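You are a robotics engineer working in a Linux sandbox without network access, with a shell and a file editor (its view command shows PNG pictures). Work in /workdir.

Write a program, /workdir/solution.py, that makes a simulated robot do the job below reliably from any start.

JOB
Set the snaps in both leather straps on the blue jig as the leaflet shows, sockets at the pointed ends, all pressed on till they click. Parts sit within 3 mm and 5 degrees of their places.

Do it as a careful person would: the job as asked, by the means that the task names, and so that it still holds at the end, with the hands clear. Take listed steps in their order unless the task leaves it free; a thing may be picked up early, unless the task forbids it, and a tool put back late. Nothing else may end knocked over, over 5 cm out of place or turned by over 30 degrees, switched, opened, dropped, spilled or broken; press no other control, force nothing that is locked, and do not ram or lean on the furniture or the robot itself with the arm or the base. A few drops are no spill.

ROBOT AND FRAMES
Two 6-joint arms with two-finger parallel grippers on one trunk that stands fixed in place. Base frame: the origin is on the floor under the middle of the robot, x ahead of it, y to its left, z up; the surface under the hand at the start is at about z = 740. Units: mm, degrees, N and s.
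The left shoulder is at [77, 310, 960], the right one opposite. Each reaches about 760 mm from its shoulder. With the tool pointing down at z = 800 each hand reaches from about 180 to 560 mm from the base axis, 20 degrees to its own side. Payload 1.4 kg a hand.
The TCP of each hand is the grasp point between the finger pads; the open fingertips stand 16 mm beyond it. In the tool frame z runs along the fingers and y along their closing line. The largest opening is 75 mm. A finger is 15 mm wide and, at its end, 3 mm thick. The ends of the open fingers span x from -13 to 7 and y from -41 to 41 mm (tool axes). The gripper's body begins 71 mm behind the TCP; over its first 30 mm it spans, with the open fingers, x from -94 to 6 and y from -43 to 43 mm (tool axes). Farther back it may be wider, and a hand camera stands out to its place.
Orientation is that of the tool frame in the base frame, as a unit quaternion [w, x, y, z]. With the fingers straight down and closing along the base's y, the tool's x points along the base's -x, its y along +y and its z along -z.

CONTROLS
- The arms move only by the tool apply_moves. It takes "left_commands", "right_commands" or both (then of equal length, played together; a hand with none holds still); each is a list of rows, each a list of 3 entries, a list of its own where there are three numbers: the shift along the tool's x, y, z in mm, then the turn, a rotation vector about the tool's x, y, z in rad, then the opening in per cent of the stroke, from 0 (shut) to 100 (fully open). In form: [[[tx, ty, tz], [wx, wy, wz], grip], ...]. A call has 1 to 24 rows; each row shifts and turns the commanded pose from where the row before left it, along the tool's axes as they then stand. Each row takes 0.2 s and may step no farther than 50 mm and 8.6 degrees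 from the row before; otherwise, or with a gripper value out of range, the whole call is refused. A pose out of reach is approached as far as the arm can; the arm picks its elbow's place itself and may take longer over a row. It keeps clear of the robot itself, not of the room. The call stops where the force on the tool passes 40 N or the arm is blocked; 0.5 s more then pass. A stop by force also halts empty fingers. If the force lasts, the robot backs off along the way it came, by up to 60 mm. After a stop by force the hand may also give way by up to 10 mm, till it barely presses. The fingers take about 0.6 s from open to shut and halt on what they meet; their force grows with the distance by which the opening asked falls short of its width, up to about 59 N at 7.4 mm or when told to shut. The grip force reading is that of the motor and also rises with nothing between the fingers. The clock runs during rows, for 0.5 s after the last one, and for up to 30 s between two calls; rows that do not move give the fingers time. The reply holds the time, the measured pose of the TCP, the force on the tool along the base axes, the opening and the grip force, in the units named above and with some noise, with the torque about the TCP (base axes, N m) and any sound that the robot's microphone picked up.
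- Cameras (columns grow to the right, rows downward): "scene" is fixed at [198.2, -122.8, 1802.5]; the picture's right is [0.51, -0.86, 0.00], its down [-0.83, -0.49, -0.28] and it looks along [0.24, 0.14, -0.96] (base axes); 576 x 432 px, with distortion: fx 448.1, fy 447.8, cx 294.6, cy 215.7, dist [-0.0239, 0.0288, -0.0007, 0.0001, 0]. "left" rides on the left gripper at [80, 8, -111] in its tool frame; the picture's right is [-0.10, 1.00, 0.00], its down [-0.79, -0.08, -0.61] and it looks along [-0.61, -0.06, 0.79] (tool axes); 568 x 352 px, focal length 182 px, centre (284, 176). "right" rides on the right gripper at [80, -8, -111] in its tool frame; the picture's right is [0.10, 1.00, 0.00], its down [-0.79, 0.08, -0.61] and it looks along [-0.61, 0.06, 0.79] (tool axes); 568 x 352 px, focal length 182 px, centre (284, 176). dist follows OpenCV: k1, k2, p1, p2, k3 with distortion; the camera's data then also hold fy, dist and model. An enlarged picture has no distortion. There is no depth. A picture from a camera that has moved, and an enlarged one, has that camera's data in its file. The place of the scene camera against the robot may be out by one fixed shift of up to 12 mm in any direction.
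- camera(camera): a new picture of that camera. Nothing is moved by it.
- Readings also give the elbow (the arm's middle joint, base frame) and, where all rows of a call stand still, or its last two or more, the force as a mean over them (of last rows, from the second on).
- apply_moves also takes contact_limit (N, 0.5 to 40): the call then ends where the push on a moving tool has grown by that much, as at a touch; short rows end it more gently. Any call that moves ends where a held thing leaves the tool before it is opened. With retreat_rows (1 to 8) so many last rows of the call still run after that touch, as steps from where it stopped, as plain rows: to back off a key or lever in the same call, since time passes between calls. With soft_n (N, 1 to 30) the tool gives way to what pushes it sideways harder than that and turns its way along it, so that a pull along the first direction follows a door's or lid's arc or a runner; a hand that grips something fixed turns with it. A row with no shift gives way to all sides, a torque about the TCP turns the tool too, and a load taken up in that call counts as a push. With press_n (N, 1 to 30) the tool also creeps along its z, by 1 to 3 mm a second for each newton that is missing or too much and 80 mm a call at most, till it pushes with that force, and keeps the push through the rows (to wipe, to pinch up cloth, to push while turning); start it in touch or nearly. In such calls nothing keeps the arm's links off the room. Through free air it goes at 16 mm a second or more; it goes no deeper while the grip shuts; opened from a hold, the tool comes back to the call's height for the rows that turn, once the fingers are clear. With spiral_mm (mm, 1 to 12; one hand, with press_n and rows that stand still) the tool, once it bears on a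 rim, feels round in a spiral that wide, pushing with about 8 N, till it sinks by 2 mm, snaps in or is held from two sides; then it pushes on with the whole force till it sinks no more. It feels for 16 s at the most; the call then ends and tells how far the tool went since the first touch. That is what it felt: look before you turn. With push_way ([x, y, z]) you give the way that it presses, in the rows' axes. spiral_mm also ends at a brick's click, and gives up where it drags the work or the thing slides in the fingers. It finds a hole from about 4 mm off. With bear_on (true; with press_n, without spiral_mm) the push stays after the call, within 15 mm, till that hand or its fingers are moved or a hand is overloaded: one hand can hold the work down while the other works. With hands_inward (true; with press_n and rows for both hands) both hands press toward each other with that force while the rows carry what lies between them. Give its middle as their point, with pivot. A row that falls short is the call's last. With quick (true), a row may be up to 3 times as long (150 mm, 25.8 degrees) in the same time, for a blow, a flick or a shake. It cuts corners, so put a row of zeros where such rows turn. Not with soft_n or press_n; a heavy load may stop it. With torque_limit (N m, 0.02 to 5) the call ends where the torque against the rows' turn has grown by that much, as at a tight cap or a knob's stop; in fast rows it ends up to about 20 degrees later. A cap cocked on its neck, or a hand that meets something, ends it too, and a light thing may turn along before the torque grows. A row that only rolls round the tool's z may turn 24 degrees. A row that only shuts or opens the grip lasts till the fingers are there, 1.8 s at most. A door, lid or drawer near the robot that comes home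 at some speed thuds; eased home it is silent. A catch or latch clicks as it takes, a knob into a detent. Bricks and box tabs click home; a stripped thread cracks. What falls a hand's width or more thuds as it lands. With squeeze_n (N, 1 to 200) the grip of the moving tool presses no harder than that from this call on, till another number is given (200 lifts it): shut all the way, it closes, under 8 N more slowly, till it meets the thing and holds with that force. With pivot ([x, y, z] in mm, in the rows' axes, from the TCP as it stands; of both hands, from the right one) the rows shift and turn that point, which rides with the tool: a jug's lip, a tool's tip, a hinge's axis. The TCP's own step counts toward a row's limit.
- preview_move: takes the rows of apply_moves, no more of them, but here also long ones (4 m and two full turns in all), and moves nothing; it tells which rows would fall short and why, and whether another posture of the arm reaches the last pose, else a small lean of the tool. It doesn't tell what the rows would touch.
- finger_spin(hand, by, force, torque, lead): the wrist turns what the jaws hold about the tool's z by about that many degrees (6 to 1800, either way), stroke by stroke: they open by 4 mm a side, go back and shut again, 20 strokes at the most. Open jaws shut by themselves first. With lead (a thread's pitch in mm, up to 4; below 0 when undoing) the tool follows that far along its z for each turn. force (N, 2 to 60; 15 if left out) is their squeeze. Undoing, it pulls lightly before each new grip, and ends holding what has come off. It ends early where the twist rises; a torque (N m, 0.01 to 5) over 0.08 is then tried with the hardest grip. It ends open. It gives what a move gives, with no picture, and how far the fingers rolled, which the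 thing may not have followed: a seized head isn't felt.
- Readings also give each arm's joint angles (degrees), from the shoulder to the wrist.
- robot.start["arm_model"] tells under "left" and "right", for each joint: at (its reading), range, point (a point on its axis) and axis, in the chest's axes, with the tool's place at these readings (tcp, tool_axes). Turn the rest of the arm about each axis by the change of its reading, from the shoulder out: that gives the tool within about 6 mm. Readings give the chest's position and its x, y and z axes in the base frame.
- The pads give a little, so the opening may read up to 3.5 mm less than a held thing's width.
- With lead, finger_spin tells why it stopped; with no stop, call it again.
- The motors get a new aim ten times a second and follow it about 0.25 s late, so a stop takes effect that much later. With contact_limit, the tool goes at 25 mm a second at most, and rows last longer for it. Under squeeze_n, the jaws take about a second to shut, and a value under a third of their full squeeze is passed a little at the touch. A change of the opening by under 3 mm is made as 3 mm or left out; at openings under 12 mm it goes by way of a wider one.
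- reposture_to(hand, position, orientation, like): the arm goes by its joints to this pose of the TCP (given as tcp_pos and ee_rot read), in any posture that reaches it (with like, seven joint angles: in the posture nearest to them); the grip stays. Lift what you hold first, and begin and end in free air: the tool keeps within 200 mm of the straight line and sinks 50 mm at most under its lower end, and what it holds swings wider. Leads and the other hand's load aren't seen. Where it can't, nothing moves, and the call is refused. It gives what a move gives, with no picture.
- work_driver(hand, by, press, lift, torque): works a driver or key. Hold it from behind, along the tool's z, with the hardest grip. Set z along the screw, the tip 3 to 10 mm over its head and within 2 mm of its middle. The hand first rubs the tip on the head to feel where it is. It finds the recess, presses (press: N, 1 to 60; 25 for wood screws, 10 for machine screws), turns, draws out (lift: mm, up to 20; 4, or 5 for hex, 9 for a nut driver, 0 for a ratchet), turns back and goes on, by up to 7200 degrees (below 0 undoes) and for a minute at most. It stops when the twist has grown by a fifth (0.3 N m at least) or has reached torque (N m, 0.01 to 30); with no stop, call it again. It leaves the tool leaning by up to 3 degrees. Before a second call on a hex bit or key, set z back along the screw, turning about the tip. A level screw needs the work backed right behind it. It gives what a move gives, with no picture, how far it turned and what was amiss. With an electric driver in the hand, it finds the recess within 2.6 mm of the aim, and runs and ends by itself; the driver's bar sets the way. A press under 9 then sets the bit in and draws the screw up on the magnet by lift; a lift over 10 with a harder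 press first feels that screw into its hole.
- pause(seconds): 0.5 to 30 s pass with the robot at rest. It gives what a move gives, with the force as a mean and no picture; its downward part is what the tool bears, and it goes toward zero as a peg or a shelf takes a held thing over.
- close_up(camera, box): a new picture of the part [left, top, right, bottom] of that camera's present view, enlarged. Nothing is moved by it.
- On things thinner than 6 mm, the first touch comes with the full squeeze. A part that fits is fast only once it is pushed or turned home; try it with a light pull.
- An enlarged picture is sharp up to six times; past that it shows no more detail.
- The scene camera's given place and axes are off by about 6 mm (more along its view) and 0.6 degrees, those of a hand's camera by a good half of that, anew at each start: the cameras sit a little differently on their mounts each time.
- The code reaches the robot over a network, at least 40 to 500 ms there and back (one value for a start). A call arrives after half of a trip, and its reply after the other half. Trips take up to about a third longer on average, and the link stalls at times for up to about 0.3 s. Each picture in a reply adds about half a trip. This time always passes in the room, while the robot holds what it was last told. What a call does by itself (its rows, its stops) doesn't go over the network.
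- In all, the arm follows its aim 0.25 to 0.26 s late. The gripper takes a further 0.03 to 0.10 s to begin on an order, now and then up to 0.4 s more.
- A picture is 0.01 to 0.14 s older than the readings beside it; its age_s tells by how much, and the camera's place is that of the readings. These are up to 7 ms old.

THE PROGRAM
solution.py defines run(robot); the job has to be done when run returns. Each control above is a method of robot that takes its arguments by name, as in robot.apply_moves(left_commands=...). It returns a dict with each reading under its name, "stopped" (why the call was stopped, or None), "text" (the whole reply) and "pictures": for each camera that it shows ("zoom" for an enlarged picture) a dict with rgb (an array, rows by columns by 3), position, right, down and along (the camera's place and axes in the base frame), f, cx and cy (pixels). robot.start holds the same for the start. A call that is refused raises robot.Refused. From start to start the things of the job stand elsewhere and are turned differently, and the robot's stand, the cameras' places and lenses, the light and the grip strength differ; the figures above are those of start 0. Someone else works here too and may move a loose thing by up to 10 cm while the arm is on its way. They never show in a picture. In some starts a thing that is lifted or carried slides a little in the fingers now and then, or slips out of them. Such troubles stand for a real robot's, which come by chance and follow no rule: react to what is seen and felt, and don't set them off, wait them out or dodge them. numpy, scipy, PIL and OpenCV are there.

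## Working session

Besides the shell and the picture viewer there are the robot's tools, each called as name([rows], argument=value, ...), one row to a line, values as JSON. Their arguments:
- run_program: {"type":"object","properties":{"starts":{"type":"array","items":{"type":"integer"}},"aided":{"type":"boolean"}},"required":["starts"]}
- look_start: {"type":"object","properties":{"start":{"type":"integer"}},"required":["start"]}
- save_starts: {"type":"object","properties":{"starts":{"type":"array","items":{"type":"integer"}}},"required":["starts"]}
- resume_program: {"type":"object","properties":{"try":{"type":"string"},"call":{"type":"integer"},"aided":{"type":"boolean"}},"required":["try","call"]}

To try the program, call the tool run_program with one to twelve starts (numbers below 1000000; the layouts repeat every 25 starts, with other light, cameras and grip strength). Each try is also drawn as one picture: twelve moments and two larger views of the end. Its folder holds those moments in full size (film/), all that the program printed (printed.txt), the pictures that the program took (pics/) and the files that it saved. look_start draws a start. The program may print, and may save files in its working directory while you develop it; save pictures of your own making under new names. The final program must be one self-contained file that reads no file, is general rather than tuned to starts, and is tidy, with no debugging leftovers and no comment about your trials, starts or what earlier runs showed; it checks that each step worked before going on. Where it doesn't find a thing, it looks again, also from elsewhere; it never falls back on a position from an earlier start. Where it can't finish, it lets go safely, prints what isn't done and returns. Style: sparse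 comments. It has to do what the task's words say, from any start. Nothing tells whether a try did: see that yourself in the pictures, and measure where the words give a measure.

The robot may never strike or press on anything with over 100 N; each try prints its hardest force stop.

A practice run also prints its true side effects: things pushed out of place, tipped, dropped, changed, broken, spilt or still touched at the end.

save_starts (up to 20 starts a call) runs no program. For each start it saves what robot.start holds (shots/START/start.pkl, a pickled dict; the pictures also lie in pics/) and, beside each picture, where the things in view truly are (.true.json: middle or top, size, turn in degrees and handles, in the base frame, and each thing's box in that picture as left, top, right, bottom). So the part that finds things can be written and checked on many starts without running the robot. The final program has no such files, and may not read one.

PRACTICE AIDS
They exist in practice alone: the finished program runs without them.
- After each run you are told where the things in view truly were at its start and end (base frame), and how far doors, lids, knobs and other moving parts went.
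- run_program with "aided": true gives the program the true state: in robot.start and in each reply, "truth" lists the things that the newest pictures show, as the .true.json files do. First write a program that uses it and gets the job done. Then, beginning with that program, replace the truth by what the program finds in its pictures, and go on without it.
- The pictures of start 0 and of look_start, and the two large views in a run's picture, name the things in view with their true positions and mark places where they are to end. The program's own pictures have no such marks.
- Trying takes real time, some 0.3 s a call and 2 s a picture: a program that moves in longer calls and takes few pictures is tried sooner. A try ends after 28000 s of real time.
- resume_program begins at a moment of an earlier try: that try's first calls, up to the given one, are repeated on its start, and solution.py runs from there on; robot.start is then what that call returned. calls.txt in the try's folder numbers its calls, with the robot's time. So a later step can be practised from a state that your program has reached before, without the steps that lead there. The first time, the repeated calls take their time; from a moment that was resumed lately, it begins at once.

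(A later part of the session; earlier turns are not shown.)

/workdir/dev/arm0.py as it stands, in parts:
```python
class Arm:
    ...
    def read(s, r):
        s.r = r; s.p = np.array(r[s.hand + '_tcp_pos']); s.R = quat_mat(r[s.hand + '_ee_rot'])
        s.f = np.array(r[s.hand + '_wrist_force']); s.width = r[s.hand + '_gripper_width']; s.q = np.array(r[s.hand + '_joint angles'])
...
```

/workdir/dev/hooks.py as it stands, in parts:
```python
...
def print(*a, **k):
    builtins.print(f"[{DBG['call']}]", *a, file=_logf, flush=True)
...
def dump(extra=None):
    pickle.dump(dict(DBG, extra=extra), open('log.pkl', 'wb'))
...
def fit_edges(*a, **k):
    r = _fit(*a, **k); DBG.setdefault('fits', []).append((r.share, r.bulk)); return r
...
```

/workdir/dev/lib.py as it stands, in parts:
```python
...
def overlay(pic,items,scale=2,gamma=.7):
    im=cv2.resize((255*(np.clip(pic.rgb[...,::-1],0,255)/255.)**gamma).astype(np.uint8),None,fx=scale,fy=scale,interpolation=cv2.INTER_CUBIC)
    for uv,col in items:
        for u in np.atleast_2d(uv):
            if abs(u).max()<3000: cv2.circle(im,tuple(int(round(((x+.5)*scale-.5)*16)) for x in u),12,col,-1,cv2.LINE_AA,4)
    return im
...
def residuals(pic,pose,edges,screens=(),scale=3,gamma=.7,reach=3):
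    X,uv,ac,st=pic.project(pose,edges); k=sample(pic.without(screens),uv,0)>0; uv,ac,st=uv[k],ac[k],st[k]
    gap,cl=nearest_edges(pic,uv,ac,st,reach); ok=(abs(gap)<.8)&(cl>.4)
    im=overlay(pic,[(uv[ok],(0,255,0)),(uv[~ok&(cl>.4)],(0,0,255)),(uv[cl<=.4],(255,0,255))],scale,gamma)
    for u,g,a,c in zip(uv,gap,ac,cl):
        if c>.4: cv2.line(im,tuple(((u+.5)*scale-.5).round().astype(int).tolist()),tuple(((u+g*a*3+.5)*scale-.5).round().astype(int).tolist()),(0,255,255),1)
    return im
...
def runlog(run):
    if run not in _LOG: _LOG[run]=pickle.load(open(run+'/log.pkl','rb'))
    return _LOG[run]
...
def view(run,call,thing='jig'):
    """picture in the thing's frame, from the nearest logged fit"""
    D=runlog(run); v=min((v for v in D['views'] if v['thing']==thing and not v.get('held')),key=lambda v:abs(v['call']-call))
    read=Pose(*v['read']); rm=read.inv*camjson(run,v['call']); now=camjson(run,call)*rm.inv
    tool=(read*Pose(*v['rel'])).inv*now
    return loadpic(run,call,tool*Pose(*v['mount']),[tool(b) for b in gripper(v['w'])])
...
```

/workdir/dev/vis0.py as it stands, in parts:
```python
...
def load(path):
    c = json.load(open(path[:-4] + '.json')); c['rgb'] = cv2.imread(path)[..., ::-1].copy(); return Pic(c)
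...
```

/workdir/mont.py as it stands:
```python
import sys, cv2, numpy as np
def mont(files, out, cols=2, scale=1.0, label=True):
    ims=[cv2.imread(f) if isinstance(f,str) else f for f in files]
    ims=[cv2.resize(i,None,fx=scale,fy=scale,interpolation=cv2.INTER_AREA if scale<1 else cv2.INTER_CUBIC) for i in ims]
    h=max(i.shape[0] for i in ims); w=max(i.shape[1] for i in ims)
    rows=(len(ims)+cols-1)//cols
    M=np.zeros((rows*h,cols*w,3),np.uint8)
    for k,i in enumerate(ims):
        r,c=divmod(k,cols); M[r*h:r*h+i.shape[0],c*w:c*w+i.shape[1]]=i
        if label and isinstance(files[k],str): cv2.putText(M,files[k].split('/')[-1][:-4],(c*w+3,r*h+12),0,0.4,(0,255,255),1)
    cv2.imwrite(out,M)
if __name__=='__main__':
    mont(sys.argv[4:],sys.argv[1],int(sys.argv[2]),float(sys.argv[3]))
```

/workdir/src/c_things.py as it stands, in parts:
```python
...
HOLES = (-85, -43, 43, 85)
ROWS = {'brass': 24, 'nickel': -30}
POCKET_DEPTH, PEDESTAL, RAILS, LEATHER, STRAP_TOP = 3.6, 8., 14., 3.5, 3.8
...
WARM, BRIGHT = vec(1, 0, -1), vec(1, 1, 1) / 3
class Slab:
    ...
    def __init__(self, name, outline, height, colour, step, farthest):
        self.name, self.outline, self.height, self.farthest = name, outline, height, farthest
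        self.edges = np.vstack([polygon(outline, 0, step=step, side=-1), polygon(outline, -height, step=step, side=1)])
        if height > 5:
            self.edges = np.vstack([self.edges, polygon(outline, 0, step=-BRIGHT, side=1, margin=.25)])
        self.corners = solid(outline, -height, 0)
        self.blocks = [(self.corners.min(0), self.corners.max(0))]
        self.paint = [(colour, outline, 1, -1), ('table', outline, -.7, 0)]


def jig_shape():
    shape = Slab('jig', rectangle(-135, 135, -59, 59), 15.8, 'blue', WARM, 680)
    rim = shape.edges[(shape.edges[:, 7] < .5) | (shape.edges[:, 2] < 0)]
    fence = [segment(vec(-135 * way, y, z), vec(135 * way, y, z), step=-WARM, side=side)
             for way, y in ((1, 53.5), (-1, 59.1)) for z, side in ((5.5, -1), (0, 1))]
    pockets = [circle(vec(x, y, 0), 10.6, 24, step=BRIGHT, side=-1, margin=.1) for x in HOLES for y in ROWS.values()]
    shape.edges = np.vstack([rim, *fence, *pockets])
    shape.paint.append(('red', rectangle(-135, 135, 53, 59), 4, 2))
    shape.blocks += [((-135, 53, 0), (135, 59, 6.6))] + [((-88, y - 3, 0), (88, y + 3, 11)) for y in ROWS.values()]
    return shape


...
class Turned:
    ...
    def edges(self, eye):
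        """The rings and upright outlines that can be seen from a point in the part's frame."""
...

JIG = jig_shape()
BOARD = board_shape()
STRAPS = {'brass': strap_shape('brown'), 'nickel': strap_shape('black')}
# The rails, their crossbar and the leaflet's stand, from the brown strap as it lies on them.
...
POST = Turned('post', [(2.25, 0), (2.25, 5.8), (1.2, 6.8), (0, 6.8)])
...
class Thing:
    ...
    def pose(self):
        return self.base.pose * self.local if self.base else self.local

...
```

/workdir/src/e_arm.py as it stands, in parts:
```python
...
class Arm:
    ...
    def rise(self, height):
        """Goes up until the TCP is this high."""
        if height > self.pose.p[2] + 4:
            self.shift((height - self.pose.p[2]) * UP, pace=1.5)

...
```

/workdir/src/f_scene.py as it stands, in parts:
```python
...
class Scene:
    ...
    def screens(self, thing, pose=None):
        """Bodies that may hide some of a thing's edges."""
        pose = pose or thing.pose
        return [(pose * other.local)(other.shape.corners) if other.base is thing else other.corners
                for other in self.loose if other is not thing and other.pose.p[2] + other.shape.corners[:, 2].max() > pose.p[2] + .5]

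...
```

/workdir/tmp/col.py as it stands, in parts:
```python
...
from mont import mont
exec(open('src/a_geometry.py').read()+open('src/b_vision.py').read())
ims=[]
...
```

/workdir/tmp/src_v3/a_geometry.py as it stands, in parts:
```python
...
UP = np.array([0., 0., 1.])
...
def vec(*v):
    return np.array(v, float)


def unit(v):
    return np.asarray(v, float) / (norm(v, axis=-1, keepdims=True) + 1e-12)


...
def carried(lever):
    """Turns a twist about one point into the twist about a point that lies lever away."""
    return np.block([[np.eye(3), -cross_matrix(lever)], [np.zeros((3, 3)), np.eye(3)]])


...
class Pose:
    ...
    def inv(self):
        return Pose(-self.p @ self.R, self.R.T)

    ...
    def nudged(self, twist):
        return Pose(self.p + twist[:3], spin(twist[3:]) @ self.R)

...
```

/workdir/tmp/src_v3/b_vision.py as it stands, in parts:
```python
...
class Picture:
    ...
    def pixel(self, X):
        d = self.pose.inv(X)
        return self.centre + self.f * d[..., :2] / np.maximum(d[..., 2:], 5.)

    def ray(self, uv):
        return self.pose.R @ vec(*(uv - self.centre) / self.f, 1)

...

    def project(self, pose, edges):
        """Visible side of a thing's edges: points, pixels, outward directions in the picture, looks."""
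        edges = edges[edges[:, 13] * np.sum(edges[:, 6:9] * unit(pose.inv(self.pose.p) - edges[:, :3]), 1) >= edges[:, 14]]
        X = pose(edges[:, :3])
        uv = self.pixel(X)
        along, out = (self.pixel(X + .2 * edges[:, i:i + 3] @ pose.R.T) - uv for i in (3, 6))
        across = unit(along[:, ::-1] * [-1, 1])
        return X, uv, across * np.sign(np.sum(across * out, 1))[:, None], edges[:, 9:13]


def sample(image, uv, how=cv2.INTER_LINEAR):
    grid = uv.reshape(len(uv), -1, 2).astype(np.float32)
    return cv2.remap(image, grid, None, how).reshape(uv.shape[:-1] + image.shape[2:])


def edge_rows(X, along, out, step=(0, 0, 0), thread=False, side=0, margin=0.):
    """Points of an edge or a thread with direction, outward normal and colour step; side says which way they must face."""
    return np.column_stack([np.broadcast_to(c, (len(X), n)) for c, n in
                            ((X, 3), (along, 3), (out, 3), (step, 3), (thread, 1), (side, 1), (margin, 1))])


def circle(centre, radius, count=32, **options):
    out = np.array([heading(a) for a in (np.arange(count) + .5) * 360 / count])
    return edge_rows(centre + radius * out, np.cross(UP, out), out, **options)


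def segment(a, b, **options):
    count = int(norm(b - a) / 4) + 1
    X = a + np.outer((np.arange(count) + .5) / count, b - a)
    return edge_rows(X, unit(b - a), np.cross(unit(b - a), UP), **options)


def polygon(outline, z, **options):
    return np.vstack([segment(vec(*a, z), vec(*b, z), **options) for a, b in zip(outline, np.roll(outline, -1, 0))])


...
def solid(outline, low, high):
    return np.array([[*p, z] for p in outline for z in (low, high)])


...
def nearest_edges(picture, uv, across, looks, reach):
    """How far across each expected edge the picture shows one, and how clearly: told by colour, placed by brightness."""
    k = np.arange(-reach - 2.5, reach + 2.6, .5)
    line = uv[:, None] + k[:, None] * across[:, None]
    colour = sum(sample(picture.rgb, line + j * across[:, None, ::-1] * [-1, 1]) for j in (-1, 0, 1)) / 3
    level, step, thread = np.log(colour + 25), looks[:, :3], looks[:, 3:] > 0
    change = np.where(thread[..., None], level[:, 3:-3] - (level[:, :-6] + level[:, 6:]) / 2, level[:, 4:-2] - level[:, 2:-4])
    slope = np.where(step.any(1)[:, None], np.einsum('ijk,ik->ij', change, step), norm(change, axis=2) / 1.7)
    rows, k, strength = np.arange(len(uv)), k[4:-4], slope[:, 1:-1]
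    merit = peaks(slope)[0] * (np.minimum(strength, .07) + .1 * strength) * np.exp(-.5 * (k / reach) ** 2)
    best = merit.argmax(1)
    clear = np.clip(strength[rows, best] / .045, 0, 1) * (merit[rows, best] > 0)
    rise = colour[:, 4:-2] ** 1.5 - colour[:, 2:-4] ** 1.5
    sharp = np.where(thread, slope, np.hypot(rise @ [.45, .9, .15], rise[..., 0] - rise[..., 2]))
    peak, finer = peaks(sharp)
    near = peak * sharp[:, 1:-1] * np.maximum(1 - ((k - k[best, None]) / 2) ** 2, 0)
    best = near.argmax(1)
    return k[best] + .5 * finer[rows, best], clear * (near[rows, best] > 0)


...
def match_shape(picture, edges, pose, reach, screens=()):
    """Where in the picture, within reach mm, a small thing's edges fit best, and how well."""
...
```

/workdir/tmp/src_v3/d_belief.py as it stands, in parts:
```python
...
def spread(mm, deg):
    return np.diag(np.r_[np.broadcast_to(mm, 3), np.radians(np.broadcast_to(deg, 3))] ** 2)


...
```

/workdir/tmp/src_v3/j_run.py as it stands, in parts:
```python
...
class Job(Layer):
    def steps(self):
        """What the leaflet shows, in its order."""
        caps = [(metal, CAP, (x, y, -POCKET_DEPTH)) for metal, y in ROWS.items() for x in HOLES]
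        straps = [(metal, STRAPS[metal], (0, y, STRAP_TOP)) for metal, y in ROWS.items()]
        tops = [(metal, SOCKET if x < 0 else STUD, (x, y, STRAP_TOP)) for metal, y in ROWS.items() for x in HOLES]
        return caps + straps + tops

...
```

View /workdir/tmp/a.png

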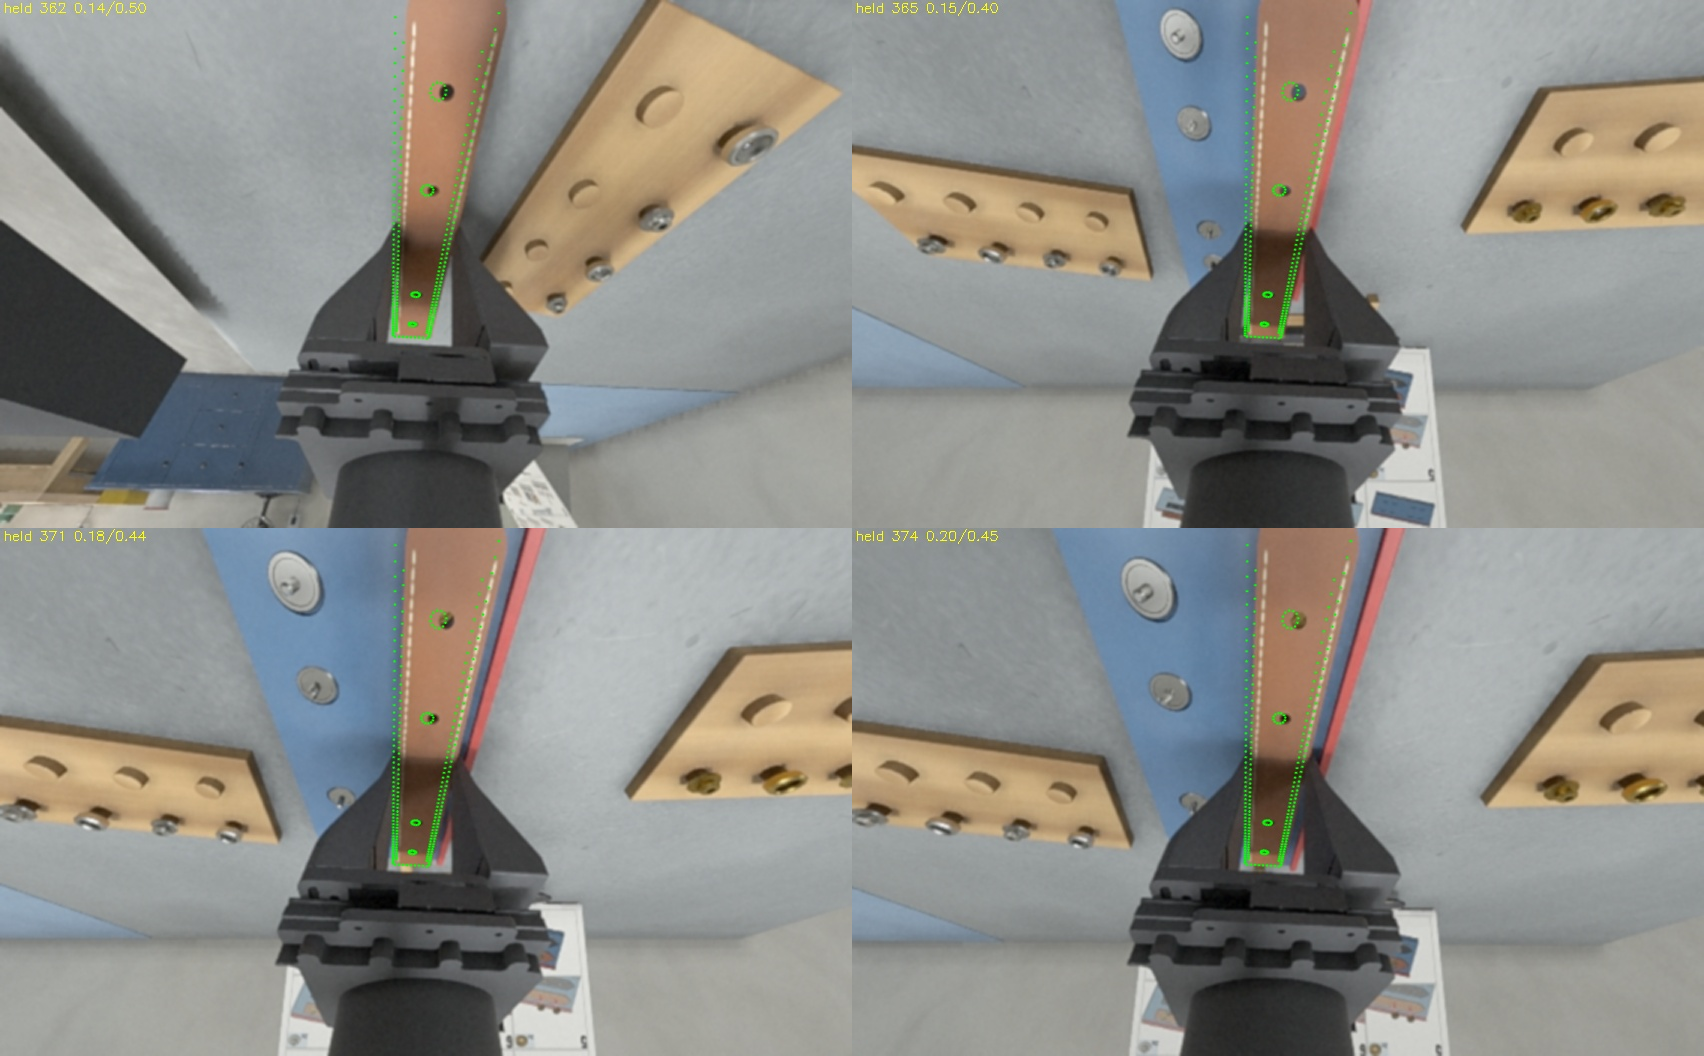

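```bash
cd /workdir && ls runs/027_start13/film; python3 - <<'E'
import cv2,glob
f=sorted(glob.glob('runs/027_start13/film/*'))
im=cv2.imread('runs/027_start13/film.png'); print(im.shape)
h=im.shape[0]; cv2.imwrite('tmp/a.png',im[int(h*.55):])
E
```

```text
00_0s.png
01_27s.png
02_46s.png
03_71s.png
04_96s.png
05_117s.png
06_146s.png
07_175s.png
08_223s.png
09_278s.png
10_329s.png
11_396s.png
(1000, 1280, 3)
```

View /workdir/tmp/a.png

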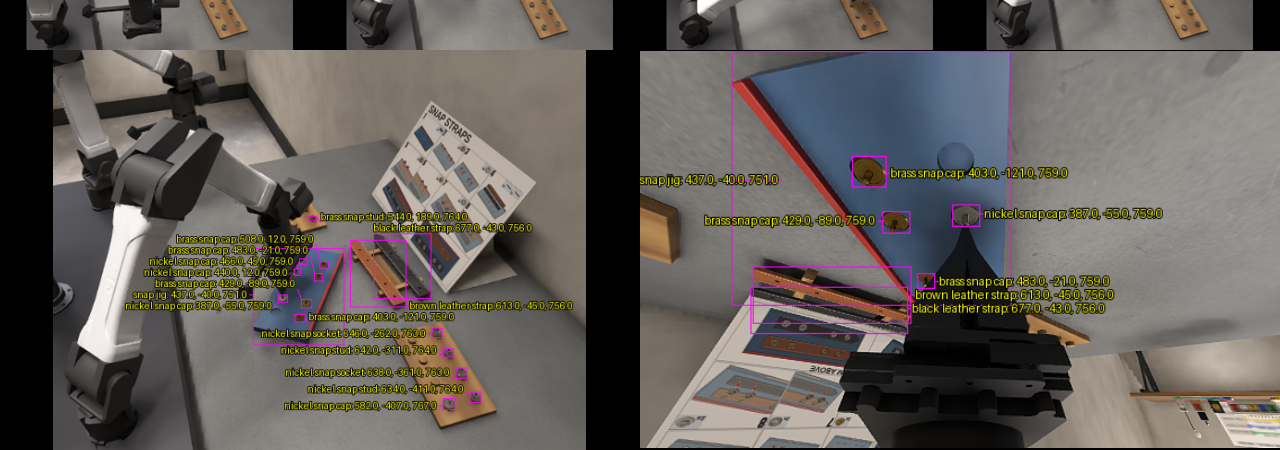

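```bash
cd /workdir && cp -r src tmp/src_v4 && grep -c . runs/027_start13/log.txt && python3 - <<'E'
import pickle,glob,collections
for r in sorted(glob.glob('runs/027_start*')):
    D=pickle.load(open(r+'/log.pkl','rb'))
    c=collections.Counter((v['thing'],v['care']) for v in D['views'])
    print(r,D['call'],round(D['clock']),{k:v for k,v in c.items() if k[1]!='aside'})
E
ls shots | tr '\n' ' '
```

```text
240
runs/027_start10 878 1389 {('jig', 'seek'): 25, ('board', 'seek'): 14, ('board', 'track'): 35, ('jig', 'track'): 109, ('brown strap', 'seek'): 3, ('brown strap', 'track'): 8, ('brown strap', 'held'): 6, ('black strap', 'seek'): 3, ('black strap', 'track'): 7, ('black strap', 'held'): 5}
runs/027_start11 870 1327 {('jig', 'seek'): 30, ('board', 'seek'): 16, ('board', 'track'): 42, ('jig', 'track'): 100, ('brown strap', 'seek'): 3, ('brown strap', 'track'): 7, ('brown strap', 'held'): 5, ('black strap', 'seek'): 5, ('black strap', 'track'): 13, ('black strap', 'held'): 7}
runs/027_start13 276 396 {('jig', 'seek'): 9, ('board', 'seek'): 9, ('board', 'track'): 21, ('jig', 'track'): 28}
runs/027_start14 765 1087 {('board', 'seek'): 21, ('jig', 'seek'): 19, ('board', 'track'): 49, ('jig', 'track'): 74, ('brown strap', 'seek'): 4, ('brown strap', 'track'): 10, ('brown strap', 'held'): 5, ('black strap', 'seek'): 3, ('black strap', 'track'): 9, ('black strap', 'held'): 5}
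runs/027_start16 793 1061 {('board', 'seek'): 11, ('jig', 'seek'): 21, ('board', 'track'): 23, ('jig', 'track'): 153}
runs/027_start3 790 1233 {('board', 'seek'): 20, ('jig', 'seek'): 21, ('board', 'track'): 49, ('jig', 'track'): 89, ('brown strap', 'seek'): 3, ('brown strap', 'track'): 7, ('brown strap', 'held'): 6, ('black strap', 'seek'): 3, ('black strap', 'track'): 8, ('black strap', 'held'): 20}
runs/027_start4 38 61 {('jig', 'seek'): 1, ('board', 'seek'): 4}
runs/027_start6 747 992 {('board', 'seek'): 18, ('jig', 'seek'): 51, ('board', 'track'): 40, ('jig', 'track'): 63, ('brown strap', 'seek'): 3, ('brown strap', 'track'): 7, ('brown strap', 'held'): 5, ('black strap', 'seek'): 3, ('black strap', 'track'): 7, ('black strap', 'held'): 5}
runs/027_start8 831 1431 {('board', 'seek'): 13, ('jig', 'seek'): 18, ('board', 'track'): 26, ('jig', 'track'): 163, ('brown strap', 'seek'): 3, ('brown strap', 'track'): 6, ('brown strap', 'held'): 133}
runs/027_start9 1313 1881 {('board', 'seek'): 20, ('jig', 'seek'): 30, ('board', 'track'): 49, ('jig', 'track'): 177, ('brown strap', 'seek'): 3, ('brown strap', 'track'): 7, ('brown strap', 'held'): 9, ('black strap', 'seek'): 3, ('black strap', 'track'): 9, ('black strap', 'held'): 8}
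0 1 10 11 12 13 14 15 16 17 18 19 2 3 4 5 6 7 8 9 
```

```bash
cd /workdir && cat > dev/bench.py <<'E'
exec(open('/workdir/dev/lib.py').read())
import re
RUNS=sorted(glob.glob('/workdir/runs/027_start*'))
STEPS=Job.steps(None)
def steps_of(run):
    return [(int(m[1]),int(m[2])) for m in re.finditer(r'\[(\d+)\] ==== (\d+)',open(run+'/log.txt').read())]
def step_at(run,call,_c={}):
    if run not in _c: _c[run]=steps_of(run)
    return max([s for c,s in _c[run] if c<call],default=-1)
def kinds(run,_c={}):
    if run not in _c: _c[run]={int(l.split()[0]):l.split()[-1] for l in open(run+'/calls.txt') if l.split()}
    return _c[run]
def approaches(run):
    """(wide call, step) for the first close-up with a held part 17 mm over its seat"""
    D=runlog(run); out=[]; jig={v['call']:v for v in D['views'] if v['thing']=='jig'}
    for s in D['shots']:
        if s['held'] and s['call']-1 in jig and (not out or out[-1][0]!=s['call']-1):
            v=jig[s['call']-1]; z=Pose(*v['pose']).inv(s['pose'][0])[2]; st=step_at(run,s['call']); seat=STEPS[st][2]
            if z-seat[2]>16 and norm(Pose(*v['pose']).inv(s['pose'][0])[:2]-seat[:2])<8: out.append((s['call']-1,st))
    return out
E
cat > tmp/v1.py <<'E'
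exec(open('/workdir/dev/bench.py').read())
ims=[]
for run in RUNS:
    A=[a for a in approaches(run) if a[1]<8]
    print(run,len(approaches(run)))
    for c,st in A[1:8:5]:
        pic=view(run,c+1); seat=vec(*STEPS[st][2]); uv=pic.pixel(seat)
        im=overlay(pic,[(pic.pixel(circle(seat+3.6*UP,10.6,16)[:,:3]),(0,0,255))],1.4,.8)
        u,v=np.clip((uv*1.4).astype(int),140,np.array(im.shape[1::-1])-140); ims.append(im[v-140:v+140,u-140:u+140])
mont(ims,'tmp/a.png',6,1)
E
python3 tmp/v1.py
```

```text
/workdir/runs/027_start10 20
/workdir/runs/027_start11 16
/workdir/runs/027_start13 7
/workdir/runs/027_start14 16
/workdir/runs/027_start16 16
/workdir/runs/027_start3 16
/workdir/runs/027_start4 0
/workdir/runs/027_start6 12
/workdir/runs/027_start8 8
/workdir/runs/027_start9 21
```

View /workdir/tmp/a.png

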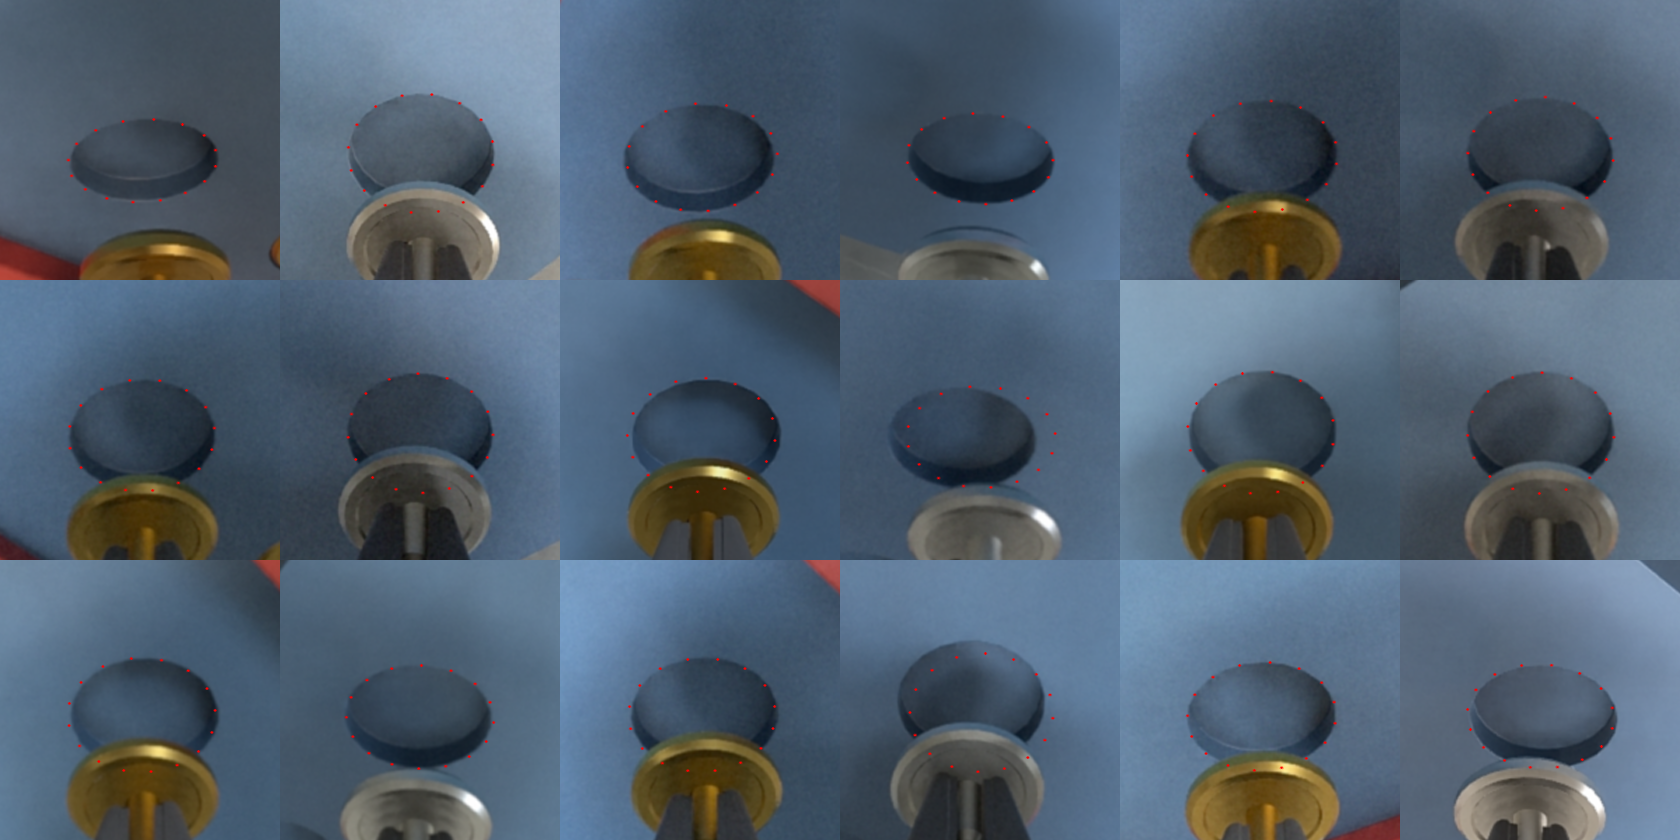

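```bash
cd /workdir && cat > dev/bench_make.py <<'E'
exec(open('/workdir/dev/bench.py').read())
# truth: pixel ray of the seat in the close-up, in the camera frame; the held part as a screen
cases=[]
for run in RUNS:
    D=runlog(run)
    for c,st in approaches(run):
        pic=view(run,c+1); seat=vec(*STEPS[st][2]); v=[v for v in D['views'] if v['thing']=='jig' and v['call']==c][0]
        s=[s for s in D['shots'] if s['call']==c+1 and s['held']][0]
        held=(Pose(*v['pose']).inv*Pose(*s['pose']))(STEPS[st][1].corners)
        if st<8:
            at=seat+3.6*UP
            f=fit_edges(pic,circle(vec(0,0,0),10.6,60,step=BRIGHT),Pose(at),spread((3,3,.01),.01),[held],slack=3.5)
            if f.bulk<.7: print('skip',run,c,f.bulk); continue
            X=f.pose.p
        else:
            at=seat; uv,score=match_shape(pic,POST.edges(pic.pose.p-seat),Pose(seat),3.5,[held])
            if score<.2: print('skip',run,c,score); continue
            r=pic.ray(uv); X=pic.pose.p+r*(seat[2]-pic.pose.p[2])/r[2]
        cases.append(dict(run=run,call=c,step=st,at=at,ray=unit(pic.pose.inv(X)),held=held,old=X-at))
pickle.dump(cases,open('/workdir/tmp/cases.pkl','wb'))
for run in RUNS:
    print(run[-8:],' '.join('%.1f'%norm(c['old']) for c in cases if c['run']==run))
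E
python3 dev/bench_make.py
```

```text
_start10 0.3 0.3 0.3 0.2 0.2 0.2 0.1 0.2 0.4 0.8 2.2 1.7 1.5 2.0 1.6 2.0 2.1 2.1 2.0 1.9
_start11 0.5 0.5 0.5 0.3 0.0 0.2 0.2 0.0 0.6 0.7 0.9 0.5 0.6 0.8 0.6 0.7
_start13 0.3 0.1 0.2 0.3 0.2 0.2 0.2
_start14 0.2 0.1 0.0 0.7 0.2 0.2 0.1 0.8 1.0 0.4 0.6 1.0 0.3 0.5 0.3 0.7
_start16 0.4 0.8 0.7 0.6 1.7 1.3 2.7 2.7 2.7 2.8 2.4 2.7 2.6 2.6 2.5 2.2
7_start3 0.4 0.2 0.4 0.3 0.3 0.3 0.2 0.3 0.8 0.4 0.3 0.5 0.4 0.2 0.8 0.2
7_start4 
7_start6 0.3 0.4 0.6 0.6 0.1 0.2 0.3 0.5 0.1 0.5 0.3 0.3
7_start8 0.4 0.4 0.7 0.6 0.2 0.2 2.6 0.3
7_start9 0.0 0.1 0.1 0.2 0.5 0.5 0.5 1.0 0.6 2.1 0.3 0.5 1.2 1.8 2.2 2.6 2.3 2.8 1.8 1.2 1.1
```

```bash
cd /workdir && python3 - <<'E'
import re
p='src/b_vision.py'; s=open(p).read()
old=s[s.index('    def project(self, pose, edges):'):s.index('def sample(')]
new='''    def project(self, pose, edges):
        """Those of a thing's edges that show from here: points, pixels, outward directions in the picture, looks."""
        X, face = pose(edges[:, :3]), edges[:, 13]
        uv = self.pixel(X)
        along, out, down = (self.pixel(X + way @ pose.R.T) - uv for way in (.2 * edges[:, 3:6], .2 * edges[:, 6:9], -np.outer(face, UP)))
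        across = unit(along[:, ::-1] * [-1, 1])
        across *= np.sign(np.sum(across * out, 1))[:, None]
        width = np.sum(down * across, 1) * np.sign(face)
        shows = (edges[:, 14] < width) & (width <= edges[:, 15])
        return X[shows], uv[shows], across[shows], edges[shows, 9:13]


'''
s=s.replace(old,new)
old=s[s.index('def edge_rows('):s.index('def circle(')]
new='''def edge_rows(X, along, out, step=(0, 0, 0), thread=False, face=0., over=-np.inf, under=np.inf):
    """Points of an edge or a thread, with direction, outward normal and the step in colour across it.

    An upright face may reach down from the edge (or up, if negative); the edge counts while that face looks over and under so many pixels wide.
    """
    return np.column_stack([np.broadcast_to(c, (len(X), n)) for c, n in
                            ((X, 3), (along, 3), (out, 3), (step, 3), (thread, 1), (face, 1), (over, 1), (under, 1))])


def moved(edges, pose):
    return np.c_[pose(edges[:, :3]), edges[:, 3:6] @ pose.R.T, edges[:, 6:9] @ pose.R.T, edges[:, 9:]]


'''
s=s.replace(old,new)
s=s.replace('''    sharp = np.where(thread, slope, np.hypot(rise @ [.45, .9, .15], rise[..., 0] - rise[..., 2]))
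''','''    light, sense = rise @ [.45, .9, .15], np.sign(step.sum(1))[:, None]
    sharp = np.where(thread, slope, np.where(sense, sense * light, np.hypot(light, rise[..., 0] - rise[..., 2])))
''')
s=s.replace("near = peak * sharp[:, 1:-1] * np.maximum(","near = peak * sharp[:, 1:-1] * np.maximum(")
open(p,'w').write(s)

p='src/c_things.py'; s=open(p).read()
old=s[s.index("        self.edges = np.vstack([polygon(outline, 0, step=step, side=-1)"):s.index("        self.corners = solid(outline, -height, 0)")]
new='''        creased = height > 5
        self.edges = np.vstack([polygon(outline, 0, step=step, face=height, under=.7 * creased),
                                polygon(outline, -height, step=step, face=-height, over=3.5 * creased)]
                               + [polygon(outline, 0, step=-BRIGHT, face=height, over=.7)] * creased)
'''
s=s.replace(old,new)
old=s[s.index("    rim = shape.edges[(shape.edges[:, 7] < .5)"):s.index("    shape.paint.append(('red'")]
new='''    fence = [segment(vec(-135 * way, y, z), vec(135 * way, y, z), **looks) for way, y, z, looks in (
        (1, 53.5, 5.5, dict(step=-WARM, face=5.5, under=.7)), (1, 53.5, 0, dict(step=BRIGHT / 3 - WARM, face=-5.5, over=.7)),
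        (1, 53.5, 5.5, dict(step=-BRIGHT, face=5.5, over=3.5)), (-1, 59.1, 5.5, dict(step=-WARM, face=21.3, under=.7)),
        (-1, 59.1, 5.5, dict(step=-BRIGHT, face=21.3, over=.7)), (-1, 59.1, 0, dict(step=-WARM, face=-5.5, over=3.5)))]
    shape.edges = np.vstack([shape.edges[(shape.edges[:, 7] < .5) | (shape.edges[:, 2] < 0)], *fence])
'''
s=s.replace(old,new)
s=s.replace('''JIG = jig_shape()
''','''JIG = jig_shape()
POCKET, FILLED_POCKET = circle(0, 10.6, 20, step=BRIGHT), circle(0, 10.3, 20, step=-WARM)
''')
open(p,'w').write(s)
E
cat > dev/bench_fit.py <<'E'
exec(open('/workdir/dev/bench.py').read())
cases=pickle.load(open('/workdir/tmp/cases.pkl','rb')); rng=np.random.default_rng(0)
def model(st,straps=True,rings=True):
    rows=[JIG.edges]; screens=[]
    for k,(m,y) in enumerate(ROWS.items()):
        if st>8+k:
            if straps: rows.append(moved(STRAPS[m].edges,Pose((0,y,STRAP_TOP))))
        elif rings:
            for j,x in enumerate(HOLES): rows.append(moved(FILLED_POCKET if st>4*k+j else POCKET,Pose((x,y,0))))
    for j in range(10,st): screens.append(Pose(STEPS[j][2])(STEPS[j][1].corners))
    return np.vstack(rows),screens
def evaluate(label,show=False,**o):
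    res={}; rng=np.random.default_rng(0)
    for c in cases:
        pic=view(c['run'],c['call']); E,S=model(c['step'],**o)
        A=carried(-pic.pose.p); doubt=A@spread(2.5,.6)@A.T
        start=Pose().nudged(A@(rng.normal(size=6)*np.r_[.7,.7,.7,np.radians([.2,.2,.2])]))
        f=fit_edges(pic,E,start,doubt,S+[c['held']]); cam=f.pose.inv*pic.pose; r=cam.R@c['ray']
        X=cam.p+r*(c['at'][2]-cam.p[2])/r[2]; res.setdefault(c['run'],[]).append((X-c['at'],f.share,f.bulk,c['step'],c['call']))
    allr=[r for v in res.values() for r in v]
    for name,sel in (('caps',[r for r in allr if r[3]<8]),('tops',[r for r in allr if r[3]>8])):
        e=np.array([norm(r[0]) for r in sel]); print(label,name,'median %.2f p90 %.2f max %.2f'%(np.median(e),np.quantile(e,.9),e.max()),'share min %.2f p10 %.2f'%(min(r[1] for r in sel),np.quantile([r[1] for r in sel],.1)),'bulk min %.2f med %.2f'%(min(r[2] for r in sel),np.median([r[2] for r in sel])))
    if show:
        for run,v in res.items(): print(run[-8:],' '.join('%d:%.1f'%(r[4],norm(r[0])) for r in v))
    return res
if __name__=='__main__':
    evaluate('bare',straps=False,rings=False); evaluate('full',True)
E
python3 dev/bench_fit.py
```

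```text
bare caps median 0.37 p90 0.68 max 1.24 share min 0.27 p10 0.64 bulk min 0.78 med 0.91
bare tops median 0.66 p90 2.30 max 2.93 share min 0.65 p10 0.68 bulk min 0.77 med 0.93
full caps median 0.17 p90 0.37 max 0.64 share min 0.59 p10 0.66 bulk min 0.73 med 0.88
full tops median 0.76 p90 1.23 max 1.62 share min 0.45 p10 0.65 bulk min 0.59 med 0.86
_start10 50:0.2 109:0.2 145:0.1 187:0.1 222:0.1 258:0.3 302:0.1 340:0.1 487:0.7 529:0.5 587:0.8 650:0.8 715:0.9 743:1.3 769:1.3 787:1.2 803:1.3 820:1.1 837:1.3 858:1.2
_start11 48:0.4 86:0.4 119:0.3 158:0.2 192:0.0 231:0.2 269:0.2 308:0.1 503:0.9 556:0.7 594:0.8 629:0.6 673:0.6 708:0.3 786:0.9 827:0.7
_start13 46:0.0 97:0.1 130:0.1 160:0.2 199:0.1 237:0.1 271:0.3
_start14 50:0.0 84:0.1 114:0.1 152:0.2 184:0.2 212:0.2 247:0.1 281:0.2 439:0.1 483:0.5 522:0.8 557:0.7 598:0.9 662:0.8 708:0.4 746:0.5
_start16 46:0.2 79:0.6 112:0.5 152:0.5 184:0.2 229:0.1 268:0.2 298:0.1 365:0.1 424:0.1 473:0.1 522:0.1 589:0.1 645:0.1 706:0.2 766:0.2
7_start3 45:0.1 77:0.2 114:0.2 143:0.1 182:0.2 215:0.2 245:0.2 277:0.2 490:0.9 528:0.6 564:0.6 598:0.8 635:0.9 682:0.7 715:1.2 753:0.7
7_start6 46:0.3 77:0.3 109:0.5 143:0.5 184:0.1 220:0.0 254:0.1 290:0.2 443:0.4 478:0.0 515:0.4 553:0.5
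7_start8 45:0.4 81:0.3 121:0.5 149:0.4 192:0.1 241:0.1 271:0.3 311:0.1
7_start9 47:0.0 78:0.1 122:0.1 165:0.1 206:0.5 240:0.3 276:0.3 311:0.2 477:0.6 516:0.3 558:0.3 601:0.7 649:0.5 698:0.8 797:1.6 893:0.7 989:1.1 1102:0.8 1163:1.1 1242:0.8 1287:0.9
```

```bash
cd /workdir && cat > tmp/v1.py <<'E'
exec(open('/workdir/dev/bench_fit.py').read().replace("__name__=='__main__'","0"))
ims=[]
for r,call in (('start10',743),('start9',797)):
    c=[c for c in cases if c['run'].endswith(r) and c['call']==call][0]
    pic=view(c['run'],call); E,S=model(c['step']); A=carried(-pic.pose.p); doubt=A@spread(2.5,.6)@A.T
    f=fit_edges(pic,E,Pose(),doubt,S+[c['held']]); print(f.share,f.bulk,pic.pose.p)
    ims.append(residuals(pic,f.pose,E,S+[c['held']],3)[:700])
mont(ims,'tmp/a.png',1,1)
E
python3 tmp/v1.py
```

```text
0.6741892064917525 0.7251461988304093 [120.34 -76.93 104.58]
0.46500333933041393 0.8281535648994516 [  53.74 -125.81  102.23]
```

View /workdir/tmp/a.png

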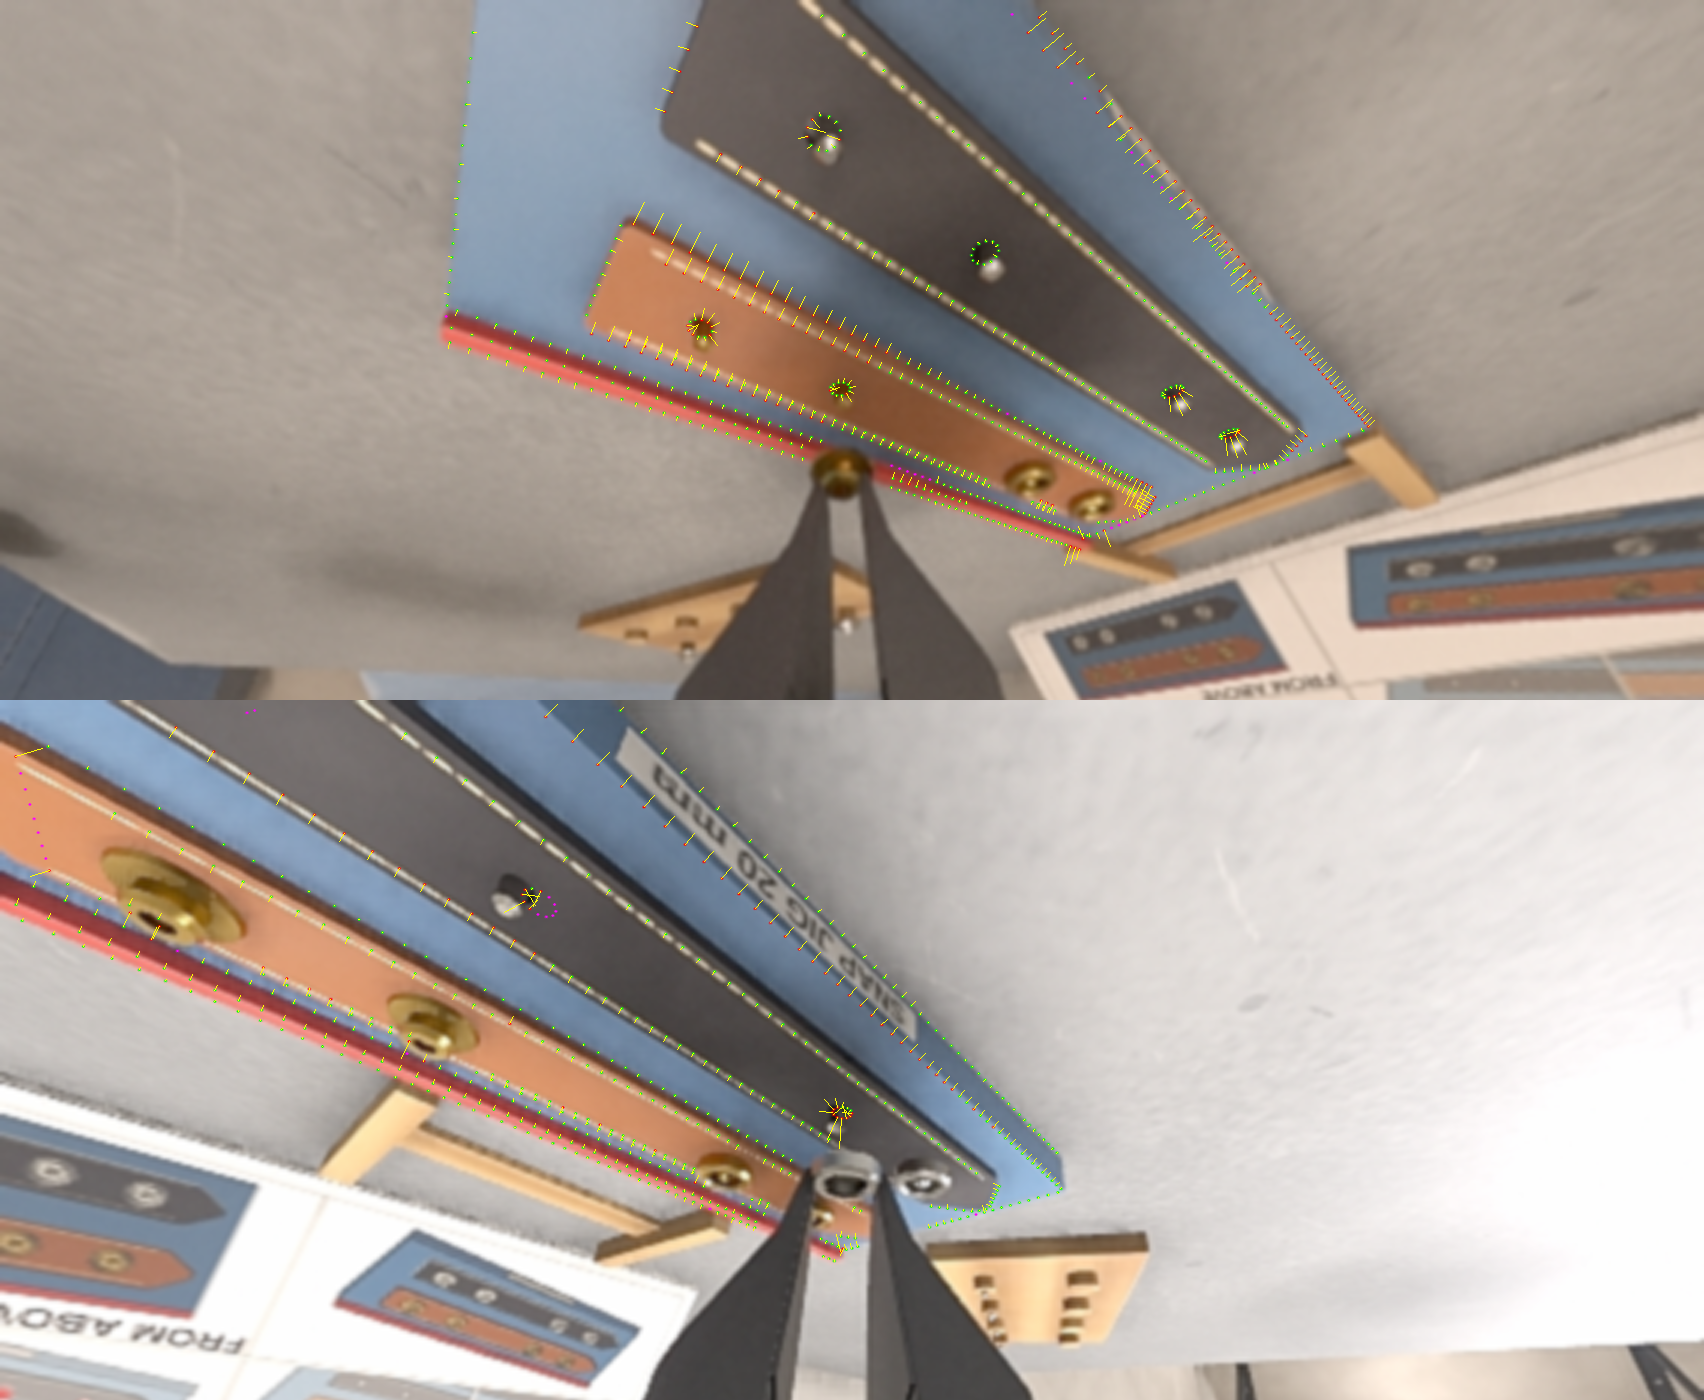

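```bash
cd /workdir && cat > tmp/v2.py <<'E'
exec(open('/workdir/dev/bench_fit.py').read().replace("__name__=='__main__'","0"))
def nolabel(E): return E[~((E[:,1]<-58)&(abs(E[:,0])<48)&(E[:,14]>0))]
out={}
for c in cases:
    pic=view(c['run'],c['call']); zoom=view(c['run'],c['call']+1); rel=pic.pose.inv*zoom.pose; row=[]
    for label in ('logged','bare','full','nolabel'):
        E,S=model(c['step'],straps=label in('full',),rings=label!='bare')
        if label=='nolabel': E=nolabel(E)
        A=carried(-pic.pose.p); doubt=A@spread(2.5,.6)@A.T
        cam=pic.pose if label=='logged' else fit_edges(pic,E,Pose(),doubt,S+[c['held']]).pose.inv*pic.pose
        zoom.pose=cam*rel; r=zoom.pose.R@c['ray']; X=cam.p+r*(c['at'][2]-cam.p[2])/r[2]
        if c['step']<8: L=circle(0,10.6,60,step=BRIGHT)
        else: L=np.vstack([segment(vec(-30+k,y,0),vec(22+k,y,0),step=BRIGHT,thread=True) for y in (-13.2,13.2) for k in (0,1.3,2.6)]); L=L[(abs(L[:,0]+c['at'][0])<99)]
        D=spread((.05,.05,.05) if c['step']<8 else (.05,1,.05),(.01,.01,.5))+block_diag(np.outer(r,r)*16,np.zeros((3,3)))
        f=fit_edges(zoom,L,Pose(X),D,[c['held']],slack=1.2)
        row.append((f.pose.p[2]-X[2])/r[2] if f.bulk>.5 else np.nan)
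    out.setdefault(c['step']>8,[]).append(row)
for k,v in out.items():
    v=np.array(v); print('tops' if k else 'caps',len(v),'mean',np.nanmean(v,0),'std',np.nanstd(v,0),'max',np.nanmax(abs(v-np.nanmean(v,0)),0),np.isnan(v).sum(0))
E
python3 tmp/v2.py
```

```text
caps 79 mean [0.5  0.63 0.82 0.84] std [0.65 0.99 0.65 0.66] max [2.47 2.28 1.42 1.3 ] [0 0 0 0]
tops 53 mean [-2.54 -1.76 -2.1  -1.92] std [1.57 1.31 1.18 1.07] max [3.67 3.32 2.97 2.59] [0 0 0 0]
```

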